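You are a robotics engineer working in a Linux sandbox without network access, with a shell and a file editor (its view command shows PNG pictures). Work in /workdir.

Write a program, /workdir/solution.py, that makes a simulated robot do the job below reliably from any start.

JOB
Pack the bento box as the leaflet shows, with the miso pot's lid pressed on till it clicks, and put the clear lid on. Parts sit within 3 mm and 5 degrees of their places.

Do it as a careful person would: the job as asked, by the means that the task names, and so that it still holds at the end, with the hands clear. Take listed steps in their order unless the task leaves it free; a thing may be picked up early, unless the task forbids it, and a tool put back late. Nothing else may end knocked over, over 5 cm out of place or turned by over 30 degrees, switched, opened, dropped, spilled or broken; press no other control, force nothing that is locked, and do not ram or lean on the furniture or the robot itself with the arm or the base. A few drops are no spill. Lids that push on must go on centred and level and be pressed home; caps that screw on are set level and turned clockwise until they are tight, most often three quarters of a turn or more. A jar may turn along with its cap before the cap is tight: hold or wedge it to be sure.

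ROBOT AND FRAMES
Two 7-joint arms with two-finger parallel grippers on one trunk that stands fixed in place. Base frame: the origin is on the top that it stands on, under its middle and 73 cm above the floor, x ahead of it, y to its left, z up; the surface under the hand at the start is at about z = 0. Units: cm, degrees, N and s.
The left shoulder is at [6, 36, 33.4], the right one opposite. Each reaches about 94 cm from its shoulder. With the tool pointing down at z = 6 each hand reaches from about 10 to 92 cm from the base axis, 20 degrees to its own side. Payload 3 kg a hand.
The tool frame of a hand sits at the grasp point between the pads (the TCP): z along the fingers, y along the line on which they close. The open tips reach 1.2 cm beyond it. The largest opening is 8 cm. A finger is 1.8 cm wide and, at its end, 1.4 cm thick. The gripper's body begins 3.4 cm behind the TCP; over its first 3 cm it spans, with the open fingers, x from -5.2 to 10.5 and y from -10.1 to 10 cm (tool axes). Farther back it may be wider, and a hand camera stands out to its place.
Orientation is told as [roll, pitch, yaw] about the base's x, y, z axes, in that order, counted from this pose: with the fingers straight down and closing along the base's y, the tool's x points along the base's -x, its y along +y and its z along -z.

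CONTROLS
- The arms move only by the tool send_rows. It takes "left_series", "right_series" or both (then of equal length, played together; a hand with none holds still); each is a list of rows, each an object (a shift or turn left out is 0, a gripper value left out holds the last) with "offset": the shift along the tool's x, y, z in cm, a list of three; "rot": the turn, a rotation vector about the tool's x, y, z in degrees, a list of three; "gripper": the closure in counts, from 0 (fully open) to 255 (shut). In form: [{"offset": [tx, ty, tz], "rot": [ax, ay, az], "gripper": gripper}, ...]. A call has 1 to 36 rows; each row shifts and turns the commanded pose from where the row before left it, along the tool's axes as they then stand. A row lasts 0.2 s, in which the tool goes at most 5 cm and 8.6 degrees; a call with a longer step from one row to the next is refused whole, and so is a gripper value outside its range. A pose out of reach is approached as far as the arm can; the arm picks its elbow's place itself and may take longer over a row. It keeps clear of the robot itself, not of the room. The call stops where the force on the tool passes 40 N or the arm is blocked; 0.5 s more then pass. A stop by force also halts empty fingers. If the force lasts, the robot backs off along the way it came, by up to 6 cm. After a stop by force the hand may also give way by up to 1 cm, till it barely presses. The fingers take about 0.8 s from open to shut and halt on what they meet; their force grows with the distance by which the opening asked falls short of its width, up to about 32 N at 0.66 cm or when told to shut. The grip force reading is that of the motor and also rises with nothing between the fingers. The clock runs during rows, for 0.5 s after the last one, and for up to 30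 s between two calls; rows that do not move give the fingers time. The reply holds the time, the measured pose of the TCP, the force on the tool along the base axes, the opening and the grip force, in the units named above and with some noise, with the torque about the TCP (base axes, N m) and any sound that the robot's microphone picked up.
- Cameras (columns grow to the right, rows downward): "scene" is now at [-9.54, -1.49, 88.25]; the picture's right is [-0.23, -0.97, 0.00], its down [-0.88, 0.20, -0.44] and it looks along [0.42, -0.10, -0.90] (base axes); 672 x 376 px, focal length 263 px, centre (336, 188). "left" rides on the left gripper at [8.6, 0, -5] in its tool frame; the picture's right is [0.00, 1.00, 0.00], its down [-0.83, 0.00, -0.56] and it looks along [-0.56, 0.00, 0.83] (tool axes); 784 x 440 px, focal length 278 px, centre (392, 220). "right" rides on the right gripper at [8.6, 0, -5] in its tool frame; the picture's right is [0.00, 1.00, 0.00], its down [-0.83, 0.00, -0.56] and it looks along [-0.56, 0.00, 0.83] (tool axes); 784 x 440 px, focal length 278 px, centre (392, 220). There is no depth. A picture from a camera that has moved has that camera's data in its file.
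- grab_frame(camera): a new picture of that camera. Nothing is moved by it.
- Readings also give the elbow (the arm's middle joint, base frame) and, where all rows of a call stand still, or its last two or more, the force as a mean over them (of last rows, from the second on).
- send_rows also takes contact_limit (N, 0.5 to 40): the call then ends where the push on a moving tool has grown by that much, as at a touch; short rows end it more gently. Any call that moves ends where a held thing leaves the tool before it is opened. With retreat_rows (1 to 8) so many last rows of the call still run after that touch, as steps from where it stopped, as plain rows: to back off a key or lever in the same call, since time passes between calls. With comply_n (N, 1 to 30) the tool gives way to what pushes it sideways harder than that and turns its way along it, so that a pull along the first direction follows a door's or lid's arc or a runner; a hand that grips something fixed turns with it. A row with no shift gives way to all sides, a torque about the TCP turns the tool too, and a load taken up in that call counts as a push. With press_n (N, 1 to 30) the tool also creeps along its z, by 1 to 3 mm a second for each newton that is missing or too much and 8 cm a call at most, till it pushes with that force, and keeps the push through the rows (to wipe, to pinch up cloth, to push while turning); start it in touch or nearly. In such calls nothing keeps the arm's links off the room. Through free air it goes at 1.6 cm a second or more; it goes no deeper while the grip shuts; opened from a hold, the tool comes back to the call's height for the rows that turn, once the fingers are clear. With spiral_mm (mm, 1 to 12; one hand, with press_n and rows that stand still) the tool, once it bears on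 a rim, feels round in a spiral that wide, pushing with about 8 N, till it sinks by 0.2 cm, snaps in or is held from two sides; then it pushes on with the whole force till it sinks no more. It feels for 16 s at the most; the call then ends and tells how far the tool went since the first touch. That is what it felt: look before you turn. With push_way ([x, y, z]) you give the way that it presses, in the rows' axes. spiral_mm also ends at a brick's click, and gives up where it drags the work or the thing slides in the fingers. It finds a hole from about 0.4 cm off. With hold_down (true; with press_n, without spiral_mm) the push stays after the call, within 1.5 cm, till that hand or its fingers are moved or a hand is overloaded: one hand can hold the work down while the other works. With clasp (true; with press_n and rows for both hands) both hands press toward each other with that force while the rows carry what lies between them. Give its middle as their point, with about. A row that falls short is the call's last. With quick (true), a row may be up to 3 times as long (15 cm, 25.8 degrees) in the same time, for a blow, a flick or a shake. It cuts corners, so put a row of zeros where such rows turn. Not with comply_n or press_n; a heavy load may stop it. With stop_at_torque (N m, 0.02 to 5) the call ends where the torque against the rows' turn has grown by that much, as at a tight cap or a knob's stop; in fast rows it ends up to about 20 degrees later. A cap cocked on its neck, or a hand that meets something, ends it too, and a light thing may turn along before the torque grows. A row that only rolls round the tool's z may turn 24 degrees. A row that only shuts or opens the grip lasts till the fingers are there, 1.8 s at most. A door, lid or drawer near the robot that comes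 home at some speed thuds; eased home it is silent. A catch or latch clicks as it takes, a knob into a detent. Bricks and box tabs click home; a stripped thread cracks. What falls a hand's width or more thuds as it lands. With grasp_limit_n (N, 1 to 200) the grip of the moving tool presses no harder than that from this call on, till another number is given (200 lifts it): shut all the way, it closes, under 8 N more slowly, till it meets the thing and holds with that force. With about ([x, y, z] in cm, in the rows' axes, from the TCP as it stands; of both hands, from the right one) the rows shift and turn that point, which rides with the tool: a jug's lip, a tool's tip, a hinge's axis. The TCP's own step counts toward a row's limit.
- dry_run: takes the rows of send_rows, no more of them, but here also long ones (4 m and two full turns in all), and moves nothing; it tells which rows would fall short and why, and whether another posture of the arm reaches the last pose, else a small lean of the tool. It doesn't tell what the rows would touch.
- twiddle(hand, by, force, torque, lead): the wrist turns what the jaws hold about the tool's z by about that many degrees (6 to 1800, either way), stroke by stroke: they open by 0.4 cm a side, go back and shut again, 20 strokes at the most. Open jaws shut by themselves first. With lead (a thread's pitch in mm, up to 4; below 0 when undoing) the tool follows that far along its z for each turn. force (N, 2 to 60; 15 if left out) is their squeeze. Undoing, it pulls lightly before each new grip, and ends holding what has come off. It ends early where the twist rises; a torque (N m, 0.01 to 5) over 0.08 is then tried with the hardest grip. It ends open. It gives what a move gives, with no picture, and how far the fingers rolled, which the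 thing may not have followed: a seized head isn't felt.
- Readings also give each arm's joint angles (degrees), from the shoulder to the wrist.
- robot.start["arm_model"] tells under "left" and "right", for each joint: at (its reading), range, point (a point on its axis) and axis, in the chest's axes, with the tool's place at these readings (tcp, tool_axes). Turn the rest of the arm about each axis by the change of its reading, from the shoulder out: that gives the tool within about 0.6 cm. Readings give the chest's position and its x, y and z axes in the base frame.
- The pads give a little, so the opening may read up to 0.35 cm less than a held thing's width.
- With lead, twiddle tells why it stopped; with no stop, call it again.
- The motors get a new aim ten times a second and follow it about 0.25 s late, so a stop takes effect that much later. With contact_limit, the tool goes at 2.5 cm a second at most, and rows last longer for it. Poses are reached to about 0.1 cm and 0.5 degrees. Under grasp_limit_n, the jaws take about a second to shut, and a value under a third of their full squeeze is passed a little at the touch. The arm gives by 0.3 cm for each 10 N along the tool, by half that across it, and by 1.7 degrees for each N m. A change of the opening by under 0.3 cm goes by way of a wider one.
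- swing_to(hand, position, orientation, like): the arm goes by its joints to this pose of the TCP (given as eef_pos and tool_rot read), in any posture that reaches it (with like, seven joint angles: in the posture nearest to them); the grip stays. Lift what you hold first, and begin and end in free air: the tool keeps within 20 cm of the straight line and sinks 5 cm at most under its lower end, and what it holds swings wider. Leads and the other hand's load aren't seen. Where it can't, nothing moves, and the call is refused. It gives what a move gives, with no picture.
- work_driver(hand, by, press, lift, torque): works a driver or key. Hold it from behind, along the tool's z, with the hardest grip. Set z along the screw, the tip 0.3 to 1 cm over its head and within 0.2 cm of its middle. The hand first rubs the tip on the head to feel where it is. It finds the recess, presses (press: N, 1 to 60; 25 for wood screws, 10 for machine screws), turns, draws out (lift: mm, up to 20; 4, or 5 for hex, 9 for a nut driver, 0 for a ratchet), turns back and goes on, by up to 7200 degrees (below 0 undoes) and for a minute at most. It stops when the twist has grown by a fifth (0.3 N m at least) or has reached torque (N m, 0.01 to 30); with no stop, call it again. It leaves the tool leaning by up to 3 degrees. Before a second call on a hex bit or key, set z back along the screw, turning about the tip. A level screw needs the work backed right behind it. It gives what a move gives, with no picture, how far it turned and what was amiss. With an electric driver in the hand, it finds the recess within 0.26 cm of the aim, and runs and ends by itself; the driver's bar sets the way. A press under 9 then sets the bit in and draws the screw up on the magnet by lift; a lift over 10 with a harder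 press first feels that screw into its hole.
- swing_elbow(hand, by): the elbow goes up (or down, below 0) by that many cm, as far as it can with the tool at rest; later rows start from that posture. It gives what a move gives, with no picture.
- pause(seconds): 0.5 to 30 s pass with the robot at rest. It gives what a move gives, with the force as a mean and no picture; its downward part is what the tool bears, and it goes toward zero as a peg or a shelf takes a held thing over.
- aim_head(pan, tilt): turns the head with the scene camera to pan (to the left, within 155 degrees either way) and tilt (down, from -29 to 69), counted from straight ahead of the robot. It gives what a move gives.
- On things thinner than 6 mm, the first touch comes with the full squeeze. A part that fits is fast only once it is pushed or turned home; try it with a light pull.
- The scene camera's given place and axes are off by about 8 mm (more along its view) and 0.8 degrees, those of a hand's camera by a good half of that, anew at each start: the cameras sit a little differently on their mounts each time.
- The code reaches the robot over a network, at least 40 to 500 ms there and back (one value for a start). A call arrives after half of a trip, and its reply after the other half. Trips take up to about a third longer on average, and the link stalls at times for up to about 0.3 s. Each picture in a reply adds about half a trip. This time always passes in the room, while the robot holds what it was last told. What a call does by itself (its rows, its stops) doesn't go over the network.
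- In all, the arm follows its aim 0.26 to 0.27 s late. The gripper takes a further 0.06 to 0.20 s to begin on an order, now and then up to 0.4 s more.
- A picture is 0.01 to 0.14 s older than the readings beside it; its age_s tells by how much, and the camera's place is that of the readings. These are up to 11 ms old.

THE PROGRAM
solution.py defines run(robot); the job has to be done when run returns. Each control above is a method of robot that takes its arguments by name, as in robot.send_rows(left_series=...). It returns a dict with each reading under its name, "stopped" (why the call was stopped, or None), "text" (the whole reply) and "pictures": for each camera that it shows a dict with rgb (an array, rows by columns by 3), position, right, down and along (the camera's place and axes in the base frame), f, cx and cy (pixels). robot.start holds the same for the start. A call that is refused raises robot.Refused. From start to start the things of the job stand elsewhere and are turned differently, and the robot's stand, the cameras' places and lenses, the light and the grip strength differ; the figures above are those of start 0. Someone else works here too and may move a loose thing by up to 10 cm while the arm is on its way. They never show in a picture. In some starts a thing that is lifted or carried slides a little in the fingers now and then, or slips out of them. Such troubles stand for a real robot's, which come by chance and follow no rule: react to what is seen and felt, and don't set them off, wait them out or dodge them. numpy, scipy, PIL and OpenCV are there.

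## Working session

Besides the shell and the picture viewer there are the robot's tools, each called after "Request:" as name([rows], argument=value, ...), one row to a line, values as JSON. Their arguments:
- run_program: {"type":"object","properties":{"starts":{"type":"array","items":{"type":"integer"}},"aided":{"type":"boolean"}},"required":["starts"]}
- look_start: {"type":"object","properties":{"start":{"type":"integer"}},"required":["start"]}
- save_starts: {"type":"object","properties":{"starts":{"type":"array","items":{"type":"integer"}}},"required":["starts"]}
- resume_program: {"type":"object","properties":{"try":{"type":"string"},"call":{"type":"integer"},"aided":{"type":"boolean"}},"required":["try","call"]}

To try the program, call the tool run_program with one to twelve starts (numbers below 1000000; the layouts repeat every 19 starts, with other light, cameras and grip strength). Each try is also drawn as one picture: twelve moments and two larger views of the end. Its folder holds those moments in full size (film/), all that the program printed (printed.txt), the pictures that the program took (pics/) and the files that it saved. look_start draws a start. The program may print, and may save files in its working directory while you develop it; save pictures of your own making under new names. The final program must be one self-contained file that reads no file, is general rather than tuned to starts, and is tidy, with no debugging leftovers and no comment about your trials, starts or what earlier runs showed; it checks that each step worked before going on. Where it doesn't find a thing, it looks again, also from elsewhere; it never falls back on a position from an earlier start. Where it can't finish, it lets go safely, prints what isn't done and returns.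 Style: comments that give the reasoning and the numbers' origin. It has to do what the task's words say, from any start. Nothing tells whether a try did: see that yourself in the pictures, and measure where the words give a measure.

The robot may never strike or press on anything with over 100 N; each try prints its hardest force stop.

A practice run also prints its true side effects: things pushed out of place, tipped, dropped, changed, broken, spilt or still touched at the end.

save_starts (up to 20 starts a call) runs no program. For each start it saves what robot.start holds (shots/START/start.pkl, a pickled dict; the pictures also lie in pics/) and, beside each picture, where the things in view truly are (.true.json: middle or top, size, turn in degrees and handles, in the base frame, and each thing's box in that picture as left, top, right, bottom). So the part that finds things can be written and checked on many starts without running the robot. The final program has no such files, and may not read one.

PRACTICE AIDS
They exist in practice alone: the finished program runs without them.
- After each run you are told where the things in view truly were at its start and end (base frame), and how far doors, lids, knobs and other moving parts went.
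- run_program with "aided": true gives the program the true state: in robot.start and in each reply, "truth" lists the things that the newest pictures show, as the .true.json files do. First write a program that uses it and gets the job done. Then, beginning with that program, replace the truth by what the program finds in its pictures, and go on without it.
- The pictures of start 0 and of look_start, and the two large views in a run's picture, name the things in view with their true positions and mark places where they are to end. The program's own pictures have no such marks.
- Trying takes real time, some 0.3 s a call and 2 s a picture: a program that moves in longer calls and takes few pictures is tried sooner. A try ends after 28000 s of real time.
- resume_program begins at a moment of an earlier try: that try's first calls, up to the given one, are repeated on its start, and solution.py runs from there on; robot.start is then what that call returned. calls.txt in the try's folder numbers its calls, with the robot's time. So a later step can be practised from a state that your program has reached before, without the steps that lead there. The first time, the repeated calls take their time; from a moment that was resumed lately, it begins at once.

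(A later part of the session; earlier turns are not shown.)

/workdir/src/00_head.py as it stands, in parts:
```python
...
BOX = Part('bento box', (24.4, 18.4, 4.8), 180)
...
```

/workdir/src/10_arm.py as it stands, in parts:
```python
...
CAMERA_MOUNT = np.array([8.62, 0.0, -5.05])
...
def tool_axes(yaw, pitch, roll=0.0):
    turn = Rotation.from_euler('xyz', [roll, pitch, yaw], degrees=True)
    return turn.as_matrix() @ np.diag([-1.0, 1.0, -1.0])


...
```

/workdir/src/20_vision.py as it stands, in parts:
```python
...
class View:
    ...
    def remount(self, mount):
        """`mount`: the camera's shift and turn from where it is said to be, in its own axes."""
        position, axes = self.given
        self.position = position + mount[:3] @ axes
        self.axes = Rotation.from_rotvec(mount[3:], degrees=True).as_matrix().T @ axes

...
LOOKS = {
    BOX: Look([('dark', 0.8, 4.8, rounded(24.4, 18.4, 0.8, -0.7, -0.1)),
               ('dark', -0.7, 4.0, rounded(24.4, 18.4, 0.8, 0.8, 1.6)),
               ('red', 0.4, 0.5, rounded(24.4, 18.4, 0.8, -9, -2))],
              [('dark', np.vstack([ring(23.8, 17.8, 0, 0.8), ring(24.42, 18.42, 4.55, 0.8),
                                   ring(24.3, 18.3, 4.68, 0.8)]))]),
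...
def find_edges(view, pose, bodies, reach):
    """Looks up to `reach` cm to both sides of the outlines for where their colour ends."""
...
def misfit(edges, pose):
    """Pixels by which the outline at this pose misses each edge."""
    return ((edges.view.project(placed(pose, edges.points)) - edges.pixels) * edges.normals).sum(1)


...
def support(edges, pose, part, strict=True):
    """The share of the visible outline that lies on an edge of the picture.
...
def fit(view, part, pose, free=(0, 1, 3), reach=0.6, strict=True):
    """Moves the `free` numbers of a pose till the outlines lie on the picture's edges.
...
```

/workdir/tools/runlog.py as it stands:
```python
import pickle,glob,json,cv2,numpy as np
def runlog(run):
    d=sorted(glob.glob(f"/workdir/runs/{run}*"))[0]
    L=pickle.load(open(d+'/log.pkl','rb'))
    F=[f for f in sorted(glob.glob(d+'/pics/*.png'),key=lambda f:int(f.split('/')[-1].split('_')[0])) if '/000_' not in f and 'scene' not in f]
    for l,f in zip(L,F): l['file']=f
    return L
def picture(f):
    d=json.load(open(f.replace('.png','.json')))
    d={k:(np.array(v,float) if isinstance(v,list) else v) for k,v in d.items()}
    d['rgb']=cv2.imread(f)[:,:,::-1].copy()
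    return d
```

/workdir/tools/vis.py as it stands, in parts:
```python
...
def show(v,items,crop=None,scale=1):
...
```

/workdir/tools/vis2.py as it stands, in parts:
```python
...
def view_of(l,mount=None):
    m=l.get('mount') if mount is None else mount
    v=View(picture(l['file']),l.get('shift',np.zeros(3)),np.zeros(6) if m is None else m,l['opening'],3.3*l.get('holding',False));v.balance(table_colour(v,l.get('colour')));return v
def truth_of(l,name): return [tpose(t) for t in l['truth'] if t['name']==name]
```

```bash
cd /workdir; sed -n 470,900p src/30_job.py
```

```text
            self.find(thing)
        elif apart(thing.pose, planned) < 1.0 and abs(thing.pose[3] - planned[3]) < 10:
            return tool_to_put(thing.pose, relative(grip.tool[:4], planned), grip.tool)
        return None

    def take(self, thing, grip):
        """Grips a thing. Gives its pose in the tool's frame, or None if it has to be planned anew."""
        arm, part = self.arm, thing.part
        tool = self.sight(thing, grip)
        if tool is None:
            return None
        if abs(arm.opening - grip.opening) > 0.12:
            arm.open_to(grip.opening)
        # In the box the fingers first have to pass between wall and divider.
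        boxed = covers(BOX, self.box, thing.pose)
        above = raised(tool, RIM + TIP + 0.2 if boxed else tool[2] + part.bite + 0.5)
        if (arm.feel_to(above) and arm.trim(above, 0.05 if boxed else 0.12)
                and (arm.feel_to(tool) or arm.at[2] < tool[2] + 0.2 or arm.feel_to(tool))):
            arm.trim(tool, 0.15)
            arm.shut(part.force)
            note('   shut', arm.at - tool, arm.opening)  # DEV
            # The pads give, so the opening reads up to 0.35 less than the width.
            arm.holding = max(grip.width - 0.5, 0.15) < arm.opening < grip.width + 0.25
        if not arm.holding:
            note('   MISSED', arm.at - tool, arm.opening, DEV.mark(self, 'missed'))  # DEV
            arm.open_to(grip.opening)
            arm.rise()
            self.find(thing)
            return None
        # The fingers have centred and squared it; along them it is where it was seen.
        held, level = relative(arm.at[:4], thing.pose), arm.at[2]
        held[1] = 0
        if part.period == 180:
            held[3] -= wrap(held[3], 90)
        if part is CLEAR_LID:
            self.draw_out(thing)
        self.origin = grip._replace(tool=raised(arm.at, level))
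        thing.pose = compose(self.origin.tool[:4], held)
        return held

    def draw_out(self, thing):
        """An arm's base bulges to 10 cm from its axis, and would catch the edge of what lies under it."""
        arm, edge = self.arm, wall_points(thing.part, thing.pose)[:, :2]
        away = min((point - shoulder[:2] for point in edge for shoulder in SHOULDERS.values()), key=np.linalg.norm)
        if np.linalg.norm(away) < 10.7:
            shift = heading(bearing(away)) * 10.7 - away
            arm.move(raised(arm.aim, arm.aim[2] + 0.3), arm.aim + np.r_[shift, 0.3, 0, 0, 0], step=0.4)

    def hangs_level(self, held):
        """Whether the clear lid is seen to hang level. Sets its height and turn in `held` to those seen."""
        tool = self.arm.at[:4]
        pose, agreement = fit(self.look(), CLEAR_LID, compose(tool, held), (0, 1, 2, 3), 0.5, strict=False)
        note('   hangs', relative(tool, pose) - held, agreement, DEV.slide(self.arm, CLEAR_LID, held))  # DEV
        if agreement > 0.3:
            held[2:] = relative(tool, pose)[2:]
        return agreement > 0.3

    def lift(self, height):
        """Raises the load gently and straight up, so that it doesn't swing in the light grip."""
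        arm = self.arm
        return arm.move(raised(arm.aim, height), step=0.5) and arm.holding

    def carry(self, part, held, place, put):
        """Carries the load over its place in the box, wherever that is by then.

        Gives the tool's pose that sets it down, or None if it did not get there.
        """
        arm = self.arm
        height = RIM + (4.0 if part is CLEAR_LID else 1.3) - held[2]
        if not self.lift(height) or part is CLEAR_LID and not self.hangs_level(held):
            return None
        for fresh in (False, True):
            tool = tool_to_put(compose(self.box, place), held, put)
            if not (arm.travel(raised(tool, height), height, step=1.5) and arm.holding):
                return None
            if part is CLEAR_LID:
                # The box can't be measured through it.
                return tool_to_put(compose(self.box, place), held, put) if self.hangs_level(held) else None
            if fresh or self.box_still(self.look()):
                note('   carried', arm.opening, None if fresh else DEV.slide(arm, part, held))  # DEV
                return tool
            self.locate_box()

    def bring(self, thing, place):
        """One attempt to bring a thing to its place in the box. Tells whether it was put there."""
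        part = thing.part
        grip, put, direct = self.plan(thing, compose(self.box, place))
        note('BRING', part.name, thing.pose, grip.arm.side, grip.tool, '%.2f' % grip.opening, 'put', put, direct, self.arm.joints[2])  # DEV
        # The plan has settled which way round the thing goes in.
        end = compose(put[:4], relative(grip.tool[:4], thing.pose))
        place = np.append(place[:3], end[3] - self.box[3])
        held = self.take(thing, grip)
        if held is None:
            return False
        arm, done = self.arm, False
        # It stays level if the hand keeps the pitch at which it really gripped.
        put[4] = arm.at[4]
        if direct:
            for _ in range(1 if part is CLEAR_LID else 2):
                tool = self.carry(part, held, place, put)
                done = tool is not None and self.put_in(part, tool)
                if done or tool is None or not arm.holding:
                    break
                note('   BLOCKED', arm.at - tool, DEV.mark(self, 'blocked'))  # DEV
                arm.move(raised(arm.aim, tool[2] - place[2] + RIM + 1.5), step=2.0)
                if part is not CLEAR_LID:
                    self.locate_box()
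        else:
            tool = tool_to_put(end, held, put)
            if (self.lift(TRAVEL) and arm.travel(raised(tool, TRAVEL), step=1.5)
                    and self.set_down(tool, 0.05)):
                thing.pose = end
                return False
        if done:
            thing.pose = compose(self.box, place)
        elif arm.holding:
            self.put_back()
            self.locate_box()
        else:
            note('   LOST', arm.at, arm.opening, DEV.mark(self, 'lost'))  # DEV
            thing.pose[:2] = arm.at[:2]
            arm.rise()
            self.find(thing)
        return done

    def put_in(self, part, tool):
        """Lowers the load into its place and lets go. Keeps hold of it if it is blocked."""
        if part in DIVIDERS:
            return self.slot_in(part, tool)
        if part is POT_LID and not self.capped:
            return self.cap(tool)
        if part is CLEAR_LID:
            return self.cover(tool)
        return self.set_down(tool, part.drop)

    def release(self, by=None):
        """Opens no wider than there is room for in the box, and lifts the hand clear."""
        arm = self.arm
        arm.open_to(arm.opening + (by or (0.38 if arm.opening > 4 else 0.8)))
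        arm.rise()

    def set_down(self, tool, drop):
        arm = self.arm
        low, near = raised(tool, tool[2] + drop), raised(tool, tool[2] + drop + 0.4)
        if arm.feel_to(near) and arm.trim(near, 0.1) and arm.feel_to(low, step=0.25):
            arm.trim(low)
        note('   down', arm.at - tool)  # DEV
        # A thing that has slid down in the fingers lands early; what
        # else it could come down on is at least 2 cm higher.
        if not arm.holding or arm.at[2] > near[2] + 0.4:
            return False
        self.release()
        return True

    def put_back(self):
        """Sets the load down where it was taken from."""
        arm, tool = self.arm, self.origin.tool
        note('   PUT BACK')  # DEV
        arm.travel(raised(tool, TRAVEL + 1), step=3.0)
        arm.feel_to(raised(tool, tool[2] + 3))
        arm.trim(raised(tool, tool[2] + 3))
        arm.feel_to(tool)
        self.release()

    def press(self, spot, top, force):
        """Presses on a top with the shut finger tips. Gives how much too high they found it."""
        arm = self.arm
        # A leaning hand touches with the lower edge of its tips, which are 1.8 wide.
        tip = tool_axes(*arm.aim[3:]) @ [-0.9 * np.clip(arm.aim[4] / 10, -1, 1), 0, TIP]
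        tool = np.r_[np.append(spot[:2], top) - tip, arm.aim[3:]]
        arm.move(raised(tool, arm.aim[2]), opening=0)
        arm.shut(200)
        arm.feel_to(raised(tool, tool[2] - 0.6), 3, 0.3)
        arm.feel_to(raised(tool, tool[2] - 1.6), force, 0.2)
        excess = arm.at[2] - tool[2]
        note('   pressed', excess)  # DEV
        arm.rise()
        return excess

    def slot_in(self, part, tool):
        """A divider has only 1 mm of play at each end, so it goes in one end first.

        That end is dipped below the rim and slid against the wall, which nudges the light
        box along; the other end then has all the play. The gap between the ribs is felt for.
        """
        arm = self.arm
        along, across = (np.append(heading(tool[3] + turn), 0) for turn in (0, 90))
        corner = np.append(self.box[:2], FLOOR) + part.size[0] / 2 * along

        def pose(slide, height, tilt=0.0, aside=0.0):
            tilted = swung(tool, corner, tilt * across)
            tilted[:3] += slide * along + aside * across + [0, 0, height - FLOOR]
            return tilted

        def reach(goal):
            # A push of over 3 N on an end would turn the divider in the fingers.
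            free = arm.feel_to(goal, 2.2, 0.3) or arm.feel_to(goal, 2.2, 0.3)
            note('   slot', free, (arm.at - goal)[:3] @ np.array([along, across, [0, 0, 1]]).T, '%.2f' % (arm.at - goal)[3])  # DEV
            return arm.holding and abs(arm.at[2] - goal[2]) < 0.25
        above, dipped = pose(-0.27, RIM + 0.9, 4), RIM - 0.4
        if not (reach(above) and arm.trim(above, 0.05) and reach(pose(-0.27, dipped, 4))
                and reach(pose(0.22, dipped, 4)) and reach(pose(0.22, dipped))):
            return False
        # The short one is held right above the long one, which the finger tips must not reach.
        lowest = FLOOR if part is LONG_DIVIDER else FLOOR + part.bite + 0.15
        for aside in (0, 0.1, -0.1, 0.2, -0.2):
            note('   aside', aside)  # DEV
            if aside:
                reach(pose(0.14, dipped + 0.1, 0, aside))
                arm.trim(pose(0.14, dipped + 0.1, 0, aside), 0.05)
            if reach(pose(0.14, lowest + 0.7, 0, aside)):
                arm.feel_to(pose(0.14, lowest, 0, aside), 2.2, 0.3)
                self.release()
                if self.press(arm.at, FLOOR + part.size[2], 6) > 0.3:
                    raise Trouble(f'the {part.name} has jammed')
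                return True
        return False

    def cap(self, tool):
        """Presses the pot's lid on, and keeps hold of it till it has clicked.

        It drops over the neck within 1 mm, and under 12 N mostly draws the light pot in from 3 mm.
        """
        arm, pot = self.arm, self.seat(POT_LID)
        clicks, height = arm.clicks, arm.aim[2]
        for radius, turn in ((0, 0), *product((0.15, 0.3), (0, 180, 90, 270))):
            # The pot shows just below the lid; a try that failed may have moved it.
            seen, agreement = fit(self.look(load=1.5), POT, pot.pose, (0, 1))
            note('   pot', seen - pot.pose, agreement, DEV.error(POT, seen))  # DEV
            if agreement > 0.6:
                tool[:2] += seen[:2] - pot.pose[:2]
                pot.pose = seen
            above = tool + np.r_[radius * heading(tool[3] + turn), 1.3, 0, 0, 0]
            if not (arm.feel_to(above) and arm.trim(above, 0.05) and arm.holding):
                return False
            arm.feel_to(raised(above, tool[2] - 0.3), 2, 0.15)
            note('   lid touch', radius, turn, arm.at - tool, arm.clicks)  # DEV
            arm.feel_to(raised(above, tool[2] - 1.0), 12 + 20 * radius, 0.15)
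            if arm.clicks > clicks:
                self.capped = True
                self.release()
                return True
            arm.move(raised(arm.aim, height), step=1.0)
        return False

    def cover(self, tool):
        """The clear lid has about 1 mm of play each way, so it goes on one corner first.

        That corner is hooked over the box's from outside and drawn in, which squares the
        light box in it; the other two sides then have all the play as they come down.
        """
        arm = self.arm
        along, across = (np.append(heading(self.box[3] + turn), 0) for turn in (0, 90))
        corner = placed(self.box, [-12.3, 9.3, COVERED])

        def pose(out, height, end=0.0, side=0.0):
            """`end` and `side` are tilts; 2.5 and 3.2 degrees lift the far skirts by 1 cm."""
            tilted = swung(tool, corner, -end * across - side * along)
            tilted[:3] += out * (across - along) + [0, 0, height - COVERED]
            return tilted
        above = pose(0.45, RIM + 0.6, 2.5, 3.2)
        if not (arm.feel_to(above) and arm.trim(above, 0.08)):
            return False
        # It keeps drawing as it levels out, or the joints' slip of 1 mm would use up the play.
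        for stage in ((0.45, RIM - 0.5, 2.5, 3.2), (-0.3, RIM - 0.5, 2.5, 3.2), (-0.42, RIM - 0.5, 2.5),
                      (-0.54, RIM - 0.5), (-0.58, COVERED + 0.2), (-0.5, COVERED - 0.1)):
            free = arm.feel_to(pose(*stage), 5, 0.15)
            note('   cover', stage, free, arm.at - pose(*stage), arm.force)  # DEV
            if not arm.holding or arm.at[2] > pose(*stage)[2] + 0.3:
                return False
        home = arm.at.copy()
        self.release(2.0)
        # With one side still on the rim, the handle would stand 0.5 higher.
        excess = self.press(self.box[:2] + home[:2] - tool[:2], COVERED + CLEAR_LID.size[2], 12)
        if excess > 0.25:
            arm.move(raised(home, arm.aim[2]), opening=self.origin.opening)
            arm.feel_to(raised(home, home[2] + excess))
            arm.shut(CLEAR_LID.force)
            arm.holding = arm.opening > 0.5
        return abs(excess) <= 0.25

    def touch(self, thing, level, opening, turn=0.0):
        """Brings the finger tips down on a thing in the box till they touch at about `level`.

        They close across the box, turned by `turn`. Tells whether they touched there.
        """
        def pose(arm):
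            yaw = arm.yaw_for(thing.pose, self.box[3] + 90 + 90 * arm.sign) + turn
            return np.r_[thing.pose[:2], level + TIP, yaw, 0, 0]
        self.use(min(self.arms.values(),
                     key=lambda arm: (arm.ease(raised(pose(arm), TRAVEL)) < 0, arm is not self.arm)))
        arm, tool = self.arm, pose(self.arm)
        near = raised(tool, tool[2] + 0.45)
        return (arm.travel(raised(tool, TRAVEL), opening=opening) and arm.feel_to(near) and arm.trim(near, 0.08)
                and not arm.feel_to(raised(tool, tool[2] - 0.45), 2, 0.15))

    def nudge(self, thing, place):
        """Sets right a thing that is a little off: the finger tips press on its top and slide it.

        There is hardly room to grip it again, and the pads hold better than the lacquer does.
        """
        part, goal = thing.part, compose(self.box, place)
        turn = wrap(goal[3] - thing.pose[3], part.period) if part.period else 0.0
        note('   NUDGE', part.name, relative(self.box, goal)[:2] - relative(self.box, thing.pose)[:2], '%.1f' % turn)  # DEV
        # A cup is pressed on both sides of its rim.
        if self.touch(thing, place[2] + part.size[2], 3.9 if part in CUPS else 0, -turn / 2):
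            self.arm.drag(np.r_[goal[:2] - thing.pose[:2], 0, turn, 0, 0], 3)
            thing.pose = np.r_[goal[:3], thing.pose[3] + turn]
        else:  # DEV
            note('   NO NUDGE', self.arm.at)  # DEV
        self.arm.rise()

    def shift_ball(self, thing, place):
        """A ball only rocks when its top is dragged, so it is pinched just above its cup's rim.

        That is above its middle, where more than 4 N would squeeze it out of the fingers.
        """
        goal = compose(self.box, place)
        note('   PINCH', thing.part.name, relative(self.box, goal)[:2] - relative(self.box, thing.pose)[:2])  # DEV
        if self.touch(thing, FLOOR + GREEN_CUP.size[2], 3.9):
            arm = self.arm
            arm.shut(4)
            # The fingers have centred it; along them it is where it was seen.
            along = heading(arm.at[3])
            end = np.r_[goal[:2] - along * ((thing.pose[:2] - arm.at[:2]) @ along), arm.at[2] + 0.2, arm.at[3:]]
            arm.move(raised(arm.aim, arm.aim[2] + 0.2), step=0.1)
            arm.feel_to(end, step=0.1)
            arm.trim(end)
            note('   pinched', arm.opening, arm.at - end)  # DEV
            arm.open_to(3.9)
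            thing.pose = goal
        self.arm.rise()

    def offset(self, thing, place):
        """How far (cm, degrees) a thing is known to be from a place in the box."""
        offset, period = relative(self.box, thing.pose) - place, thing.part.period
        return np.hypot(*offset[:2]), abs(wrap(offset[3], period)) if period else 0.0

    def within_nudge(self, thing, place):
        shift, turn = self.offset(thing, place)
        return shift < 1.5 and abs(thing.pose[2] - place[2]) < 0.3 and (turn < 30 or thing.part is SUSHI)

    def on_seat(self, part, place):
        """A part's place, shifted to where its seat really is."""
        return np.r_[relative(self.box, self.seat(part).pose)[:2], place[2:]]

    def settle(self, thing, place):
        """Nudges a thing till it is seen to be well within 3 mm and 5 degrees of its place."""
        part = thing.part
        # Ribs hold the dividers and the rim holds the clear lid; touch has shown them to be home.
        if part in DIVIDERS or part is CLEAR_LID:
            self.locate_box() if part in DIVIDERS else self.look_down_on(self.box, 28, CAMERA_DOWN)  # DEV
            note('RESULT', part.name, 'true', DEV.result(part, thing.pose, place, self.box))  # DEV
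            return True
        # A ball has to be at its place and in the middle of its cup, so it goes between the two.
        marks = [place]
        if part in BALLS:
            marks.append(self.on_seat(part, place))
        # The pictures are good to 0.5 mm and a nudge to 1 mm; the demand eases with each try.
        for share in (0.6, 0.6, 0.65, 0.7, 0.75, 0.8, 0.85, 0.9):
            if not self.inspect(thing):
                self.find(thing)
                return False
            shift, turn = max(self.offset(thing, mark) for mark in marks)
            note('RESULT', part.name, (relative(self.box, thing.pose) - place)[:2], '%.2f %.1f' % (shift, turn), 'true', DEV.result(part, thing.pose, place, self.box))  # DEV
            # The fingers keep off the open pot: it is set right by its lid.
            if max(shift / 0.3, turn / 5) < share or part is POT and shift < 0.7:
                return True
            if part is POT or not self.within_nudge(thing, place):
                return False
            (self.shift_ball if part in BALLS else self.nudge)(thing, np.mean(marks, axis=0))
        return False

    def pack_one(self, part, place):
        for attempt in range(8):
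            self.arm.lift_elbow()
            thing = min((thing for thing in self.things if thing.part is part and thing.place is None),
                        key=lambda thing: apart(thing.pose, compose(self.box, place)))
            loose_lid = part is POT_LID and not self.capped
            if attempt and loose_lid:
                self.inspect(self.seat(part))
            aim = self.on_seat(part, place) if loose_lid else place
            if part in BALLS:
                aim = (self.on_seat(part, place) + place) / 2
            there = not (loose_lid or part in (*DIVIDERS, CLEAR_LID)) and self.within_nudge(thing, place)
            there = there and part is not POT
            if (there or self.bring(thing, aim)) and self.settle(thing, place):
                thing.place = place
                return
        raise Trouble(f'the {part.name} could not be packed')

    def review(self):
        """Before the lid goes on, the food is looked over once more, in case any was jostled."""
        note('REVIEW')  # DEV
        for thing in list(self.things):
            place = thing.place
            if place is not None and thing.part not in (*DIVIDERS, POT) and not self.settle(thing, place):
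                thing.place = None
                self.pack_one(thing.part, place)
        self.locate_box()

    def pack(self):
        self.use(self.arms['right'])
        self.find_box()
        self.calibrate()
        self.survey()
        for part, place in LEAFLET:
            if part is CLEAR_LID:
                self.review()
            self.pack_one(part, np.array(place, float))

    def withdraw(self):
        if self.arm.holding:
            self.put_back()
        self.arm.park()


def run(robot):
    robot = DEV.wrap(robot)  # DEV
    packer = Packer(robot)
    try:
        packer.pack()
    except (Trouble, robot.Refused) as trouble:
        steps = [part.name for part, _ in LEAFLET]
        for thing in packer.things:
            if thing.place is not None:
                steps.remove(thing.part.name)
        print(f'Stopped: {trouble}. Not done: {", ".join(steps)}.')
    packer.withdraw()
```

```bash
cd /workdir; cat tools/sum.sh; cat tools/brief.sh; cat tools/vis2.py; ls runs/024_start18; grep -n "calibrated\|box" runs/024_start18/notes.txt | tail -30
```

```text
#!/bin/bash
# one-screen summary of a batch: events and worst true errors at the review
for d in /workdir/runs/$1_start*; do echo "== $(basename $d) $(cat $d/printed.txt 2>/dev/null | head -3)"
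python3 - $d <<'P'
import sys,re,numpy as np
N=open(sys.argv[1]+'/notes.txt').read().split('\n');part='';ev=[];rev=False;res=[]
for n in N:
    if n.startswith('BRING'): part=n[6:].split(' [')[0];side=re.search(r'(left|right)',n)[1][0];ev.append((part,side,[]))
    if n.startswith('REVIEW'): rev=True;ev.append(('REVIEW','',[]))
    for k in ('LOST','MISSED','BLOCKED','PUT BACK','NO NUDGE','NUDGE','PINCH','FIND','lid touch','aside 0.','aside -','   no ','passed its limit','RIGHTING'):
        if k in n and ev: ev[-1][2].append(k.strip());break
    m=re.match(r'RESULT (.+?) (\[.*)?true \[(.*?)\] tilt (\d+)',n)
    if m and rev: v=[float(x) for x in m[3].split()];res.append((m[1],round(float(np.hypot(*v[:2])),2),abs(v[3]),int(m[4])))
print('  ','; '.join('%s(%s) %s'%(p,s,','.join(e)) for p,s,e in ev if e and e!=['lid touch']))
if res: print('   worst',sorted(res,key=lambda r:-r[1])[:3],'turn',max(r[2] for r in res),'tilt',max(r[3] for r in res))
P
done
#!/bin/bash
for r in "$@"; do echo "== $r"; grep -E "RESULT|REVIEW|MISSED|BLOCKED|LOST|calibrated|PUT BACK|NUDGE|FIND|heard" $r/notes.txt | cut -c1-170; done
exec(open('/workdir/tools/vis.py').read())
def view_of(l,mount=None):
    m=l.get('mount') if mount is None else mount
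    v=View(picture(l['file']),l.get('shift',np.zeros(3)),np.zeros(6) if m is None else m,l['opening'],3.3*l.get('holding',False));v.balance(table_colour(v,l.get('colour')));return v
def truth_of(l,name): return [tpose(t) for t in l['truth'] if t['name']==name]
calls.txt
film
film.png
log.pkl
notes.txt
pics
printed.txt
solution.py
trace.txt
167:   box still? [ 0.01  0.    0.   -0.21] 1.00 err [-0.11  0.04  0.   -0.24]
170:   [pic 47 call 220 t 356 locate_box]
171:   box [ 0.07 -0.01  0.    0.21] 0.75 err [-0.04  0.03  0.   -0.04]
181:   box still? [ 0.01 -0.03  0.   -0.15] 0.91 err [-0.04  0.03  0.   -0.04]
184:   [pic 51 call 238 t 386 locate_box]
185:   box [ 0.01  0.    0.   -0.09] 0.85 err [-0.03  0.04  0.   -0.13]
192:   [pic 53 call 250 t 403 locate_box]
193:   box [-0.01  0.01  0.   -0.01] 0.80 err [-0.04  0.04  0.   -0.14]
200:   [pic 55 call 263 t 420 locate_box]
201:   box [ 0.01 -0.02  0.    0.08] 0.80 err [-0.03  0.03  0.   -0.06]
217:   box still? [ 0.    0.04  0.   -0.17] 0.99 err [-0.03  0.03  0.   -0.06]
220:   [pic 61 call 297 t 483 locate_box]
221:   box [ 0.01  0.02  0.   -0.05] 0.77 err [-0.02  0.05  0.   -0.12]
228:   [pic 63 call 310 t 500 locate_box]
229:   box [-0.   -0.01  0.    0.01] 0.84 err [-0.03  0.04  0.   -0.1 ]
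239:   box still? [ 0.03  0.13  0.   -0.48] 0.91 err [-0.03  0.04  0.   -0.1 ]
242:   [pic 67 call 327 t 527 locate_box]
243:   box [-0.02  0.03  0.   -0.02] 0.76 err [-0.05  0.06  0.   -0.12]
259:   box still? [ 0.05 -0.12  0.   -0.41] 0.98 err [-0.05  0.06  0.   -0.12]
262:   [pic 73 call 360 t 581 locate_box]
263:   box [-0.02 -0.    0.   -0.03] 0.86 err [-0.07  0.06  0.   -0.15]
273:calibrated left [ 0.06 -0.44 -1.15  0.01 -0.11  0.25] [ 27.77  -4.53   0.   -86.18] 0.59
274:   [pic 80 call 376 t 609 locate_box]
275:   box [0.24 0.34 0.   0.01] 0.81 err [-0.18  0.22  0.   -0.17]
281:calibrated left [ 0.11 -0.43 -1.17 -0.01 -0.2   0.23] [ 27.78  -4.51   0.   -86.18] 0.57
282:   [pic 86 call 388 t 632 locate_box]
283:   box [0.23 0.32 0.   0.01] 0.81 err [-0.18  0.21  0.   -0.17]
289:calibrated left [ 0.1  -0.41 -1.16  0.03 -0.14  0.24] [ 27.77  -4.52   0.   -86.2 ] 0.60
290:   [pic 92 call 400 t 654 locate_box]
291:   box [0.26 0.33 0.   0.02] 0.84 err [-0.17  0.21  0.   -0.18]
```

```bash
cd /workdir; grep -n "tomato" runs/024_start12/notes.txt | head -30; cat build.sh; cat /tmp/ed.py
```

```text
27:found cherry tomato [ 16.74  28.62   0.8  -90.  ] 0.9300054 err [ 0.04 -0.08  0.    0.  ]
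193:BRING cherry tomato [ 16.74  28.62   0.8  -90.  ] right [ 17.1   28.41   2.98 150.   -31.     0.  ] 4.30 put [ 40.86  26.79   2.18 150.   -31.     0.  ] False 10.40
195:   see cherry tomato [ 16.81  28.57   0.8  -90.  ] 0.34 err [ 0.11 -0.13  0.    0.  ]
199:   FIND cherry tomato [ 16.64  28.66   0.8  -90.  ] 0.95849377 err [-0.06 -0.04  0.    0.  ]
201:BRING cherry tomato [ 16.64  28.66   0.8  -90.  ] right [ 17.    28.45   2.98 150.   -31.     0.  ] 4.30 put [ 40.86  26.79   2.18 150.   -31.     0.  ] False 24.20
203:   see cherry tomato [ 16.45  28.88   0.8  -90.  ] 0.29 err [-0.25  0.18  0.    0.  ]
207:   FIND cherry tomato [ 16.68  28.64   0.8  -90.  ] 0.96405506 err [-0.02 -0.06  0.    0.  ]
209:BRING cherry tomato [ 16.68  28.64   0.8  -90.  ] right [ 17.04  28.43   2.98 150.   -31.     0.  ] 4.30 put [ 40.86  26.79   2.18 150.   -31.     0.  ] False 37.00
211:   see cherry tomato [ 16.77  28.59   0.8  -90.  ] 0.27 err [ 0.07 -0.11  0.    0.  ]
215:   FIND cherry tomato [ 16.66  28.67   0.8  -90.  ] 0.96231 err [-0.04 -0.03  0.    0.  ]
217:BRING cherry tomato [ 16.66  28.67   0.8  -90.  ] right [ 17.02  28.46   2.98 150.   -31.     0.  ] 4.30 put [ 40.86  26.79   2.18 150.   -31.     0.  ] False 8.60
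219:   see cherry tomato [ 16.75  28.63   0.8  -90.  ] 0.36 err [ 0.05 -0.07  0.    0.  ]
223:   FIND cherry tomato [ 16.66  28.65   0.8  -90.  ] 0.95755124 err [-0.04 -0.05  0.    0.  ]
225:BRING cherry tomato [ 16.66  28.65   0.8  -90.  ] right [ 17.02  28.45   2.98 150.   -31.     0.  ] 4.30 put [ 40.86  26.79   2.18 150.   -31.     0.  ] False 23.40
227:   see cherry tomato [ 16.75  28.61   0.8  -90.  ] 0.31 err [ 0.05 -0.09  0.    0.  ]
231:   FIND cherry tomato [ 16.64  28.63   0.8  -90.  ] 0.9535004 err [-0.06 -0.07  0.    0.  ]
233:BRING cherry tomato [ 16.64  28.63   0.8  -90.  ] right [ 17.    28.43   2.98 150.   -31.     0.  ] 4.30 put [ 40.86  26.79   2.18 150.   -31.     0.  ] False 36.90
235:   see cherry tomato [ 16.67  28.69   0.8  -90.  ] 0.34 err [-0.03 -0.01  0.    0.  ]
239:   FIND cherry tomato [ 16.69  28.64   0.8  -90.  ] 0.9592837 err [-0.01 -0.06  0.    0.  ]
241:BRING cherry tomato [ 16.69  28.64   0.8  -90.  ] right [ 17.04  28.43   2.98 150.   -31.     0.  ] 4.30 put [ 40.86  26.79   2.18 150.   -31.     0.  ] False 8.90
243:   see cherry tomato [ 16.47  28.81   0.8  -90.  ] 0.29 err [-0.23  0.11  0.    0.  ]
247:   FIND cherry tomato [ 16.69  28.64   0.8  -90.  ] 0.9582371 err [-0.01 -0.06  0.    0.  ]
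249:BRING cherry tomato [ 16.69  28.64   0.8  -90.  ] right [ 17.04  28.43   2.98 150.   -31.     0.  ] 4.30 put [ 40.86  26.79   2.18 150.   -31.     0.  ] False 23.40
251:   see cherry tomato [ 16.8   28.59   0.8  -90.  ] 0.36 err [ 0.1  -0.11  0.    0.  ]
255:   FIND cherry tomato [ 16.65  28.65   0.8  -90.  ] 0.95897937 err [-0.05 -0.05  0.    0.  ]
#!/bin/bash
cd /workdir
if [ "$1" = final ]; then cat src/00_head.py src/10_arm.py src/20_vision.py src/30_job.py | grep -v '# DEV$' > solution.py
else cat src/00_head.py src/10_arm.py src/20_vision.py src/25_dev.py src/30_job.py $1 > solution.py; fi
(cd /tmp && python3 -c "import runpy;runpy.run_path('/workdir/solution.py')"); python3 -m pyflakes solution.py 2>/dev/null | head
def sub(f,a,b,n=1):
    s=open(f).read();assert s.count(a)>=1,(f,a);open(f,'w').write(s.replace(a,b) if n==0 else s.replace(a,b,n))
def between(f,a,b,new):
    s=open(f).read();i=s.index(a);j=s.index(b,i) if b else len(s);open(f,'w').write(s[:i]+new+s[j:])
H,A,V,J,D=['/workdir/src/%s.py'%n for n in ('00_head','10_arm','20_vision','30_job','25_dev')]
```

```bash
cd /workdir; cat tools/vis.py; sed -n 262,295p runs/024_start18/notes.txt; grep -n "calibrated" runs/024_*/notes.txt | cut -c1-150
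```

```text
import sys,time;sys.path.insert(0,'/workdir/tools')
for f in ('00_head','10_arm','20_vision'): exec(open(f'/workdir/src/{f}.py').read())
from runlog import *;from mont import mont
np.set_printoptions(suppress=True,precision=2,linewidth=200)
PARTS={p.name:p for p in LOOKS}
def tpose(t):
    p=PARTS[t['name']];y=t['yaw']
    if p.period==180: y=-90+wrap(y+90,180)
    return np.array([*t['centre'][:2],t['foot_top_z'][0],y],float)
def load(run,verbose=False):
    L=runlog(run);tab={};M={}
    for l in L:
        v=View(picture(l['file']),np.zeros(6),l['opening']);tab[l['side']]=table_colour(v,tab.get(l['side']));v.balance(tab[l['side']]);l['view']=v
    for side in tab:
        C=[l for l in L if l['side']==side and l['tag']=='calib'][:5]
        box=[tpose(t) for t in C[0]['truth'] if t['name']=='bento box'][0]
        t0=time.time();m,b,q=calibrate([l['view'] for l in C],box)
        if verbose: print(run,side,'mount',m,'box err',b-box,'q %.2f'%q,'t %.1f'%(time.time()-t0),tab[side])
        for l in L:
            if l['side']==side: l['view'].remount(m);l['box']=b
    return L
def show(v,items,crop=None,scale=1):
    im=np.clip(v.rgb*200*(0.6+0.4*v.clear[...,None]),0,255).astype(np.uint8)[:,:,::-1]
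    im=cv2.resize(im,None,fx=scale,fy=scale,interpolation=cv2.INTER_CUBIC)
    for part,pose in items:
        for paint,body in LOOKS[part].bodies:
            P,_=outline(v,pose,body)
            for u in (v.project(placed(pose,P))+.5)*scale-.5: cv2.circle(im,tuple(np.round(u).astype(int)),0,(0,255,255),-1)
        e=find_edges(v,pose,LOOKS[part].bodies,0.15)
        for u in (e.pixels+.5)*scale-.5: cv2.circle(im,tuple(np.round(u).astype(int)),0,(255,0,255),-1)
    if crop is not None:
        u=((v.project(crop[0][:3]+[0,0,1.3])+.5)*scale).astype(int);h=crop[1]
        im=cv2.copyMakeBorder(im,h,h,h,h,0)[u[1]:u[1]+2*h,u[0]:u[0]+2*h]
    return im[::-1,::-1].copy()
RUNS=('012','013_start15','013_start13','013_start17','013_start10')
def joined(first,second):
    A=load(first);B=load(second);out=[]
    for side in ('right',):
        C=[l for l in A if l['side']==side and l['tag']=='calib'];box=[tpose(t) for t in C[0]['truth'] if t['name']=='bento box'][0]
        m,b,q=calibrate([l['view'] for l in C],box)
        for l in A+B:
            if l['side']==side and l['tag']!='early': l['view'].remount(m);l['box']=b;out.append(l)
    return out
   [pic 73 call 360 t 581 locate_box]
   box [-0.02 -0.    0.   -0.03] 0.86 err [-0.07  0.06  0.   -0.15]
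   [pic 74 call 362 t 583 inspect]
   see sushi roll [ 24.   -10.55   0.5  -87.01] 0.86 err [-0.1   0.05  0.   -1.01]
   rim [-0.03 -0.06  0.   -0.03] 0.82
RESULT sushi roll [-0.14 -0.  ] 0.14 0.8 true [-0.09 -0.01  0.    0.15] tilt 0 top 3.1
   [pic 75 call 366 t 593 calibrate]
   [pic 76 call 368 t 596 calibrate]
   [pic 77 call 370 t 598 calibrate]
   [pic 78 call 372 t 602 calibrate]
   [pic 79 call 374 t 606 calibrate]
calibrated left [ 0.06 -0.44 -1.15  0.01 -0.11  0.25] [ 27.77  -4.53   0.   -86.18] 0.59
   [pic 80 call 376 t 609 locate_box]
   box [0.24 0.34 0.   0.01] 0.81 err [-0.18  0.22  0.   -0.17]
   [pic 81 call 378 t 616 calibrate]
   [pic 82 call 380 t 619 calibrate]
   [pic 83 call 382 t 621 calibrate]
   [pic 84 call 384 t 625 calibrate]
   [pic 85 call 386 t 629 calibrate]
calibrated left [ 0.11 -0.43 -1.17 -0.01 -0.2   0.23] [ 27.78  -4.51   0.   -86.18] 0.57
   [pic 86 call 388 t 632 locate_box]
   box [0.23 0.32 0.   0.01] 0.81 err [-0.18  0.21  0.   -0.17]
   [pic 87 call 390 t 638 calibrate]
   [pic 88 call 392 t 641 calibrate]
   [pic 89 call 394 t 644 calibrate]
   [pic 90 call 396 t 648 calibrate]
   [pic 91 call 398 t 652 calibrate]
calibrated left [ 0.1  -0.41 -1.16  0.03 -0.14  0.24] [ 27.77  -4.52   0.   -86.2 ] 0.60
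   [pic 92 call 400 t 654 locate_box]
   box [0.26 0.33 0.   0.02] 0.84 err [-0.17  0.21  0.   -0.18]
runs/024_start10/notes.txt:7:calibrated right [ 0.08 -0.38  0.52  0.04 -0.06  0.21] [ 28.98   5.67   0.   -82.4 ] 0.81
runs/024_start10/notes.txt:88:calibrated left [ 0.43 -0.06  0.54  0.02  0.21  0.38] [ 29.3    5.88   0.   -82.4 ] 0.79
runs/024_start11/notes.txt:7:calibrated right [-0.24 -0.34 -0.42 -0.25 -0.33 -0.14] [ 27.21  -4.42   0.   -97.93] 0.88
runs/024_start11/notes.txt:239:calibrated left [ 0.19 -0.2   0.05  0.3   0.12 -0.23] [ 27.41  -4.34   0.   -97.78] 0.88
runs/024_start12/notes.txt:7:calibrated right [-0.16 -1.12  0.41 -0.14 -0.79 -0.13] [ 30.19  -4.99   0.   -85.54] 0.82
runs/024_start13/notes.txt:7:calibrated right [-0.28 -0.31  0.4  -0.39 -0.25 -0.19] [ 25.66  -3.99   0.   -82.38] 0.83
runs/024_start13/notes.txt:260:calibrated left [-0.02 -0.65 -0.93 -0.37  0.01 -0.1 ] [ 26.32  -3.85   0.   -81.9 ] 0.92
runs/024_start14/notes.txt:7:calibrated right [-0.16 -0.06 -0.3   0.05  0.08  0.39] [ 25.58  -3.52   0.   -82.87] 0.91
runs/024_start14/notes.txt:253:calibrated left [ 0.11 -0.07  0.12 -0.7  -0.58  0.13] [ 26.05  -3.21   0.   -82.07] 0.93
runs/024_start16/notes.txt:7:calibrated right [-0.14 -0.12 -0.49 -0.2  -0.16 -0.37] [ 30.01  -3.31   0.   -85.27] 0.81
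runs/024_start16/notes.txt:256:calibrated left [ 0.06 -0.34  0.31 -0.04  0.08  0.23] [ 30.11  -3.25   0.   -85.3 ] 0.84
runs/024_start18/notes.txt:7:calibrated right [ 0.07 -0.06  0.   -0.47 -0.74 -0.28] [ 28.15  -4.69   0.   -86.41] 0.73
runs/024_start18/notes.txt:273:calibrated left [ 0.06 -0.44 -1.15  0.01 -0.11  0.25] [ 27.77  -4.53   0.   -86.18] 0.59
runs/024_start18/notes.txt:281:calibrated left [ 0.11 -0.43 -1.17 -0.01 -0.2   0.23] [ 27.78  -4.51   0.   -86.18] 0.57
runs/024_start18/notes.txt:289:calibrated left [ 0.1  -0.41 -1.16  0.03 -0.14  0.24] [ 27.77  -4.52   0.   -86.2 ] 0.60
runs/024_start7/notes.txt:7:calibrated right [-0.16 -0.    0.39 -0.09  0.17 -0.1 ] [ 29.06  -3.78   0.   -94.31] 0.76
runs/024_start7/notes.txt:110:calibrated left [ 0.4   0.14 -0.74  0.11  0.18 -0.09] [ 29.05  -3.68   0.   -94.47] 0.77
```

```bash
cd /workdir; cat > /tmp/c18.py <<'E'
exec(open('/workdir/tools/vis2.py').read())
L=runlog('024_start18')
ims=[]
m=np.array([0.06,-0.44,-1.15,0.01,-0.11,0.25]);b=np.array([27.77,-4.53,0,-86.18])
for l in L[75:81]:
    v=view_of(l,m);T=truth_of(l,'bento box')
    e=find_edges(v,b,LOOKS[BOX].bodies,0.2)
    print(l['at'],T,support(e,b,BOX,False),len(e.points),len(e.visible), fit(v,BOX,b,(0,1,2,3),0.6))
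    ims.append(show(v,[(BOX,b)]))
cv2.imwrite('/workdir/view/c18.png',np.vstack([np.hstack(ims[i:i+2]) for i in (0,2,4)]))
E
python3 /tmp/c18.py
```

```text
[ 35.6  -18.33  18.06   0.3   33.9    0.3 ] [array([ 28.2,  -4.4,   0. , -86. ])] 0.9887218045112782 264 266 (array([ 27.76,  -4.52,  -0.01, -86.15]), np.float64(0.9605263157894737))
[35.5   9.71 18.1   0.3  33.8  -0.1 ] [array([ 28.2,  -4.4,   0. , -86. ])] 0.7378277153558053 207 267 (array([ 27.75,  -4.26,  -0.03, -86.12]), np.float64(0.36363636363636365))
[30.81 -4.28 14.98  0.2   0.    0.1 ] [array([ 28.2,  -4.4,   0. , -86. ])] 0.6026936026936027 285 297 (array([ 28.04,  -4.5 ,  -0.01, -86.23]), np.float64(0.9282051282051282))
[ 28.23  -1.83  13.96 -90.     0.    -0.1 ] [array([ 28.2,  -4.4,   0. , -86. ])] 0.9791666666666666 378 384 (array([ 27.76,  -4.53,  -0.  , -86.21]), np.float64(0.9639175257731959))
[  28.58   -4.22   15.   -180.2     0.1    -0.2 ] [array([ 28.2,  -4.4,   0. , -86. ])] 0.580568720379147 355 422 (array([ 27.76,  -4.19,  -0.  , -86.2 ]), np.float64(0.9090909090909091))
[  23.53   -4.49   17.08 -179.8    34.1     0.  ] [array([ 28.2,  -4.4,   0. , -86. ])] 0.12162162162162163 290 296 (array([ 28.02,  -4.17,   0.03, -86.18]), np.float64(0.8074074074074075))
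```

View /workdir/view/c18.png

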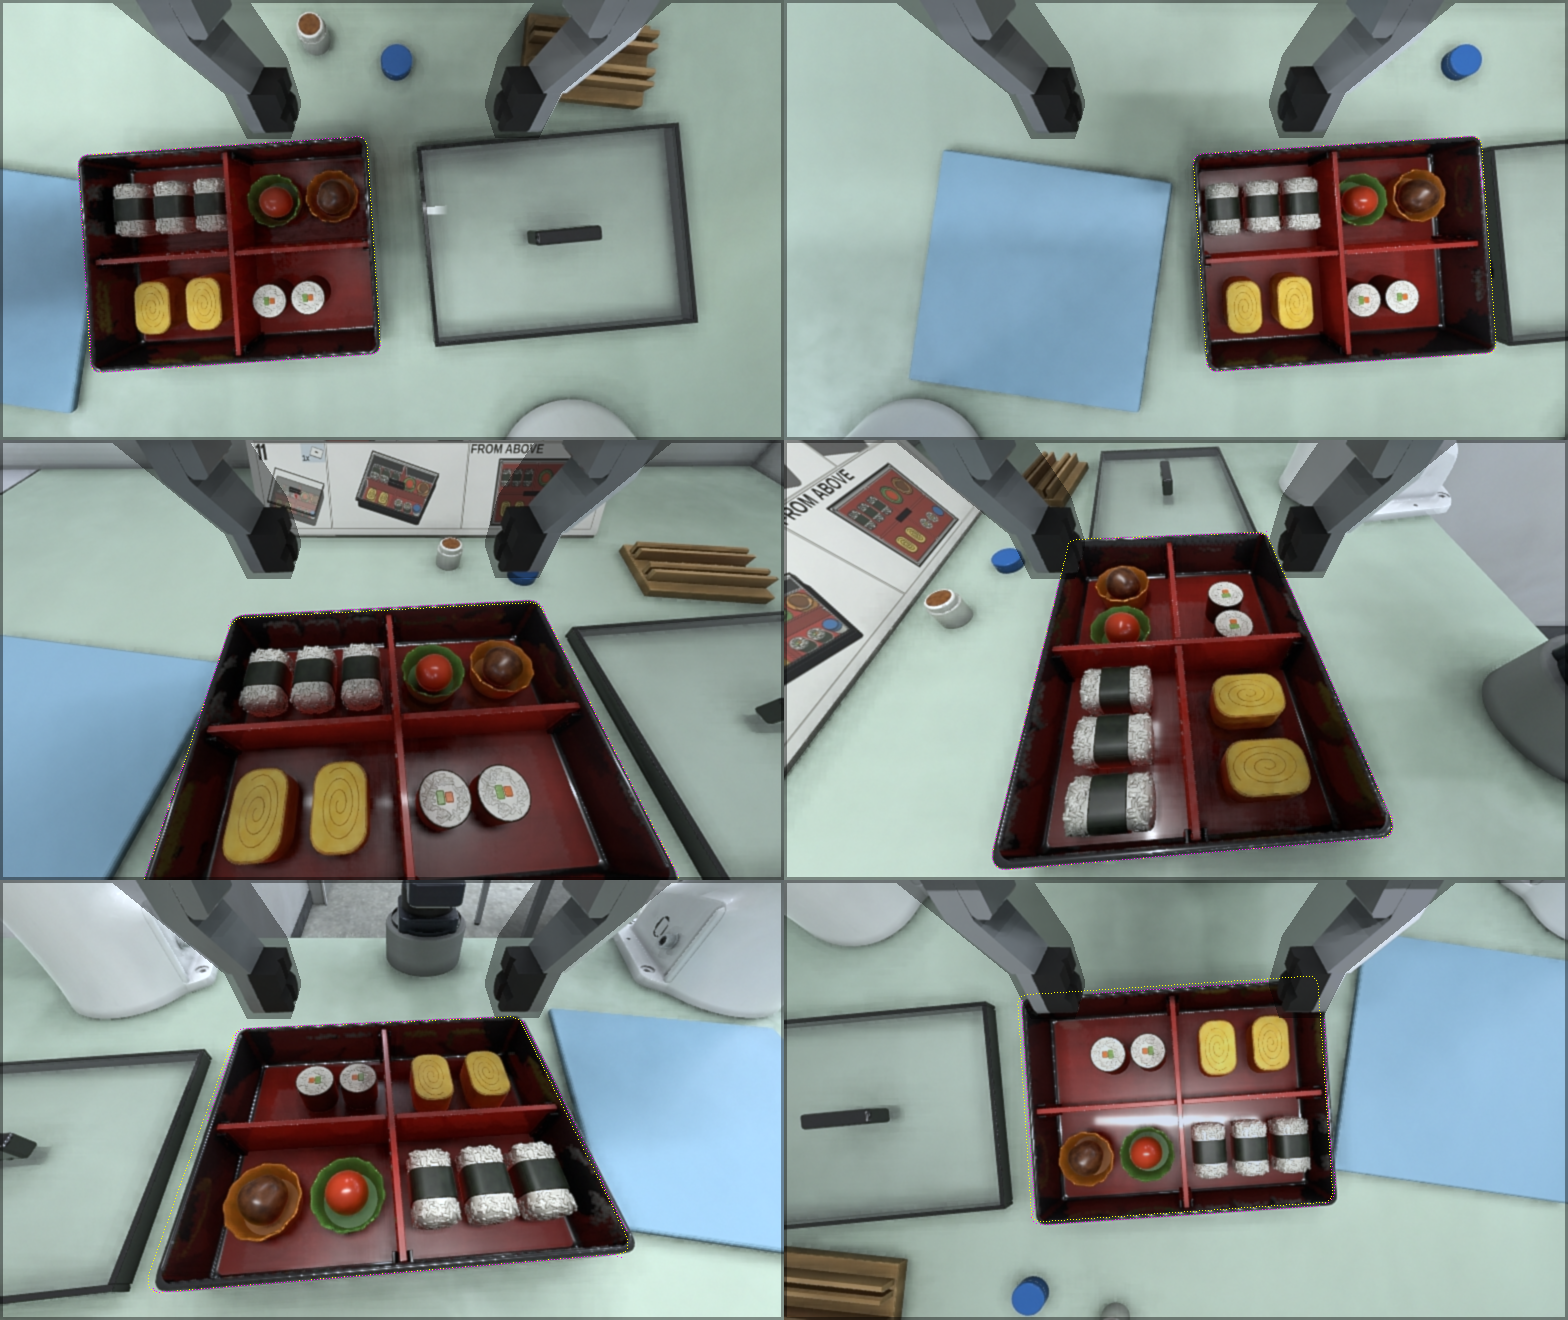

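```bash
cd /workdir; cat > /tmp/c18.py <<'E'
exec(open('/workdir/tools/vis2.py').read())
L=runlog('024_start18')
views=[view_of(l,np.zeros(6)) for l in L[75:80]]
box=L[75]['box'];print(box)
poses=[fit(v,BOX,box,free=(0,1,2,3),reach=1.5) for v in views]
for p in poses: print(p)
poses=[p[0] for p in poses]
found=[find_edges(v,p,LOOKS[BOX].bodies,0.2) for v,p in zip(views,poses)]
def residuals(x):
    for view in views: view.remount(x[:6])
    return np.concatenate([misfit(e,np.array([x[6],x[7],0,x[8]])) for e in found]+[0.5*x[:6]])
x=np.r_[np.zeros(6),box[[0,1,3]]]
for loss,scale in (('linear',1),('cauchy',4),('cauchy',2),('cauchy',1),('cauchy',.5)):
    r=least_squares(residuals,x,loss=loss,f_scale=scale,max_nfev=100);x=r.x;residuals(x)
    print(loss,scale,x,r.nfev,[np.percentile(np.abs(misfit(e,np.array([x[6],x[7],0,x[8]]))),[50,90]).round(1).tolist() for e in found])
for l in L[75:81]:
    p=picture(l['file']);at=l['at'];print(p['position']+l['shift']-(at[:3]+tool_axes(*at[3:])@CAMERA_MOUNT),p['f'],p.get('age_s'))
E
python3 /tmp/c18.py; sed -n 364,378p runs/024_start18/trace.txt | cut -c1-220
```

```text
[ 28.13  -4.34   0.   -86.15]
(array([ 28.15,  -4.53,  -1.13, -85.9 ]), np.float64(0.987012987012987))
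(array([ 28.37,  -5.82,  -1.2 , -85.82]), np.float64(0.6052631578947368))
(array([ 29.06,  -4.54,  -0.71, -85.94]), np.float64(0.9336734693877551))
(array([ 27.75,  -5.55,  -0.7 , -85.92]), np.float64(0.949238578680203))
(array([ 26.74,  -4.15,  -0.7 , -85.92]), np.float64(0.9028571428571428))
linear 1 [ -0.26  -0.54  -1.1   -0.13   0.87   0.37  27.8   -4.45 -85.93] 6 [[1.4, 5.3], [1.7, 8.2], [1.7, 2.6], [1.4, 2.0], [0.6, 3.1]]
cauchy 4 [  0.11  -0.6   -1.21  -0.31   0.03   0.31  27.83  -4.41 -86.22] 8 [[1.0, 1.6], [1.2, 15.0], [0.6, 1.8], [0.9, 1.2], [0.8, 2.0]]
cauchy 2 [  0.13  -0.6   -1.21  -0.33  -0.05   0.31  27.83  -4.42 -86.25] 5 [[0.7, 1.1], [1.1, 15.6], [0.6, 1.8], [0.7, 1.1], [0.9, 2.3]]
cauchy 1 [  0.08  -0.49  -1.17  -0.09  -0.08   0.27  27.79  -4.5  -86.19] 9 [[0.3, 0.6], [0.4, 15.4], [0.4, 2.4], [0.2, 0.6], [0.5, 4.6]]
cauchy 0.5 [  0.06  -0.43  -1.15   0.03  -0.1    0.25  27.77  -4.53 -86.18] 6 [[0.1, 0.3], [0.2, 15.4], [0.3, 2.6], [0.1, 0.4], [0.4, 5.5]]
[-0.27  0.04 -0.1 ] 278.5 0.027
[-0.27 -0.02 -0.09] 278.5 0.025
[0.02 0.03 0.02] 278.5 0.023
[-0.28 -0.32 -0.04] 278.5 0.039
[-0.56  0.04  0.  ] 278.5 0.021
[-0.29 -0.02 -0.11] 278.5 0.045
```

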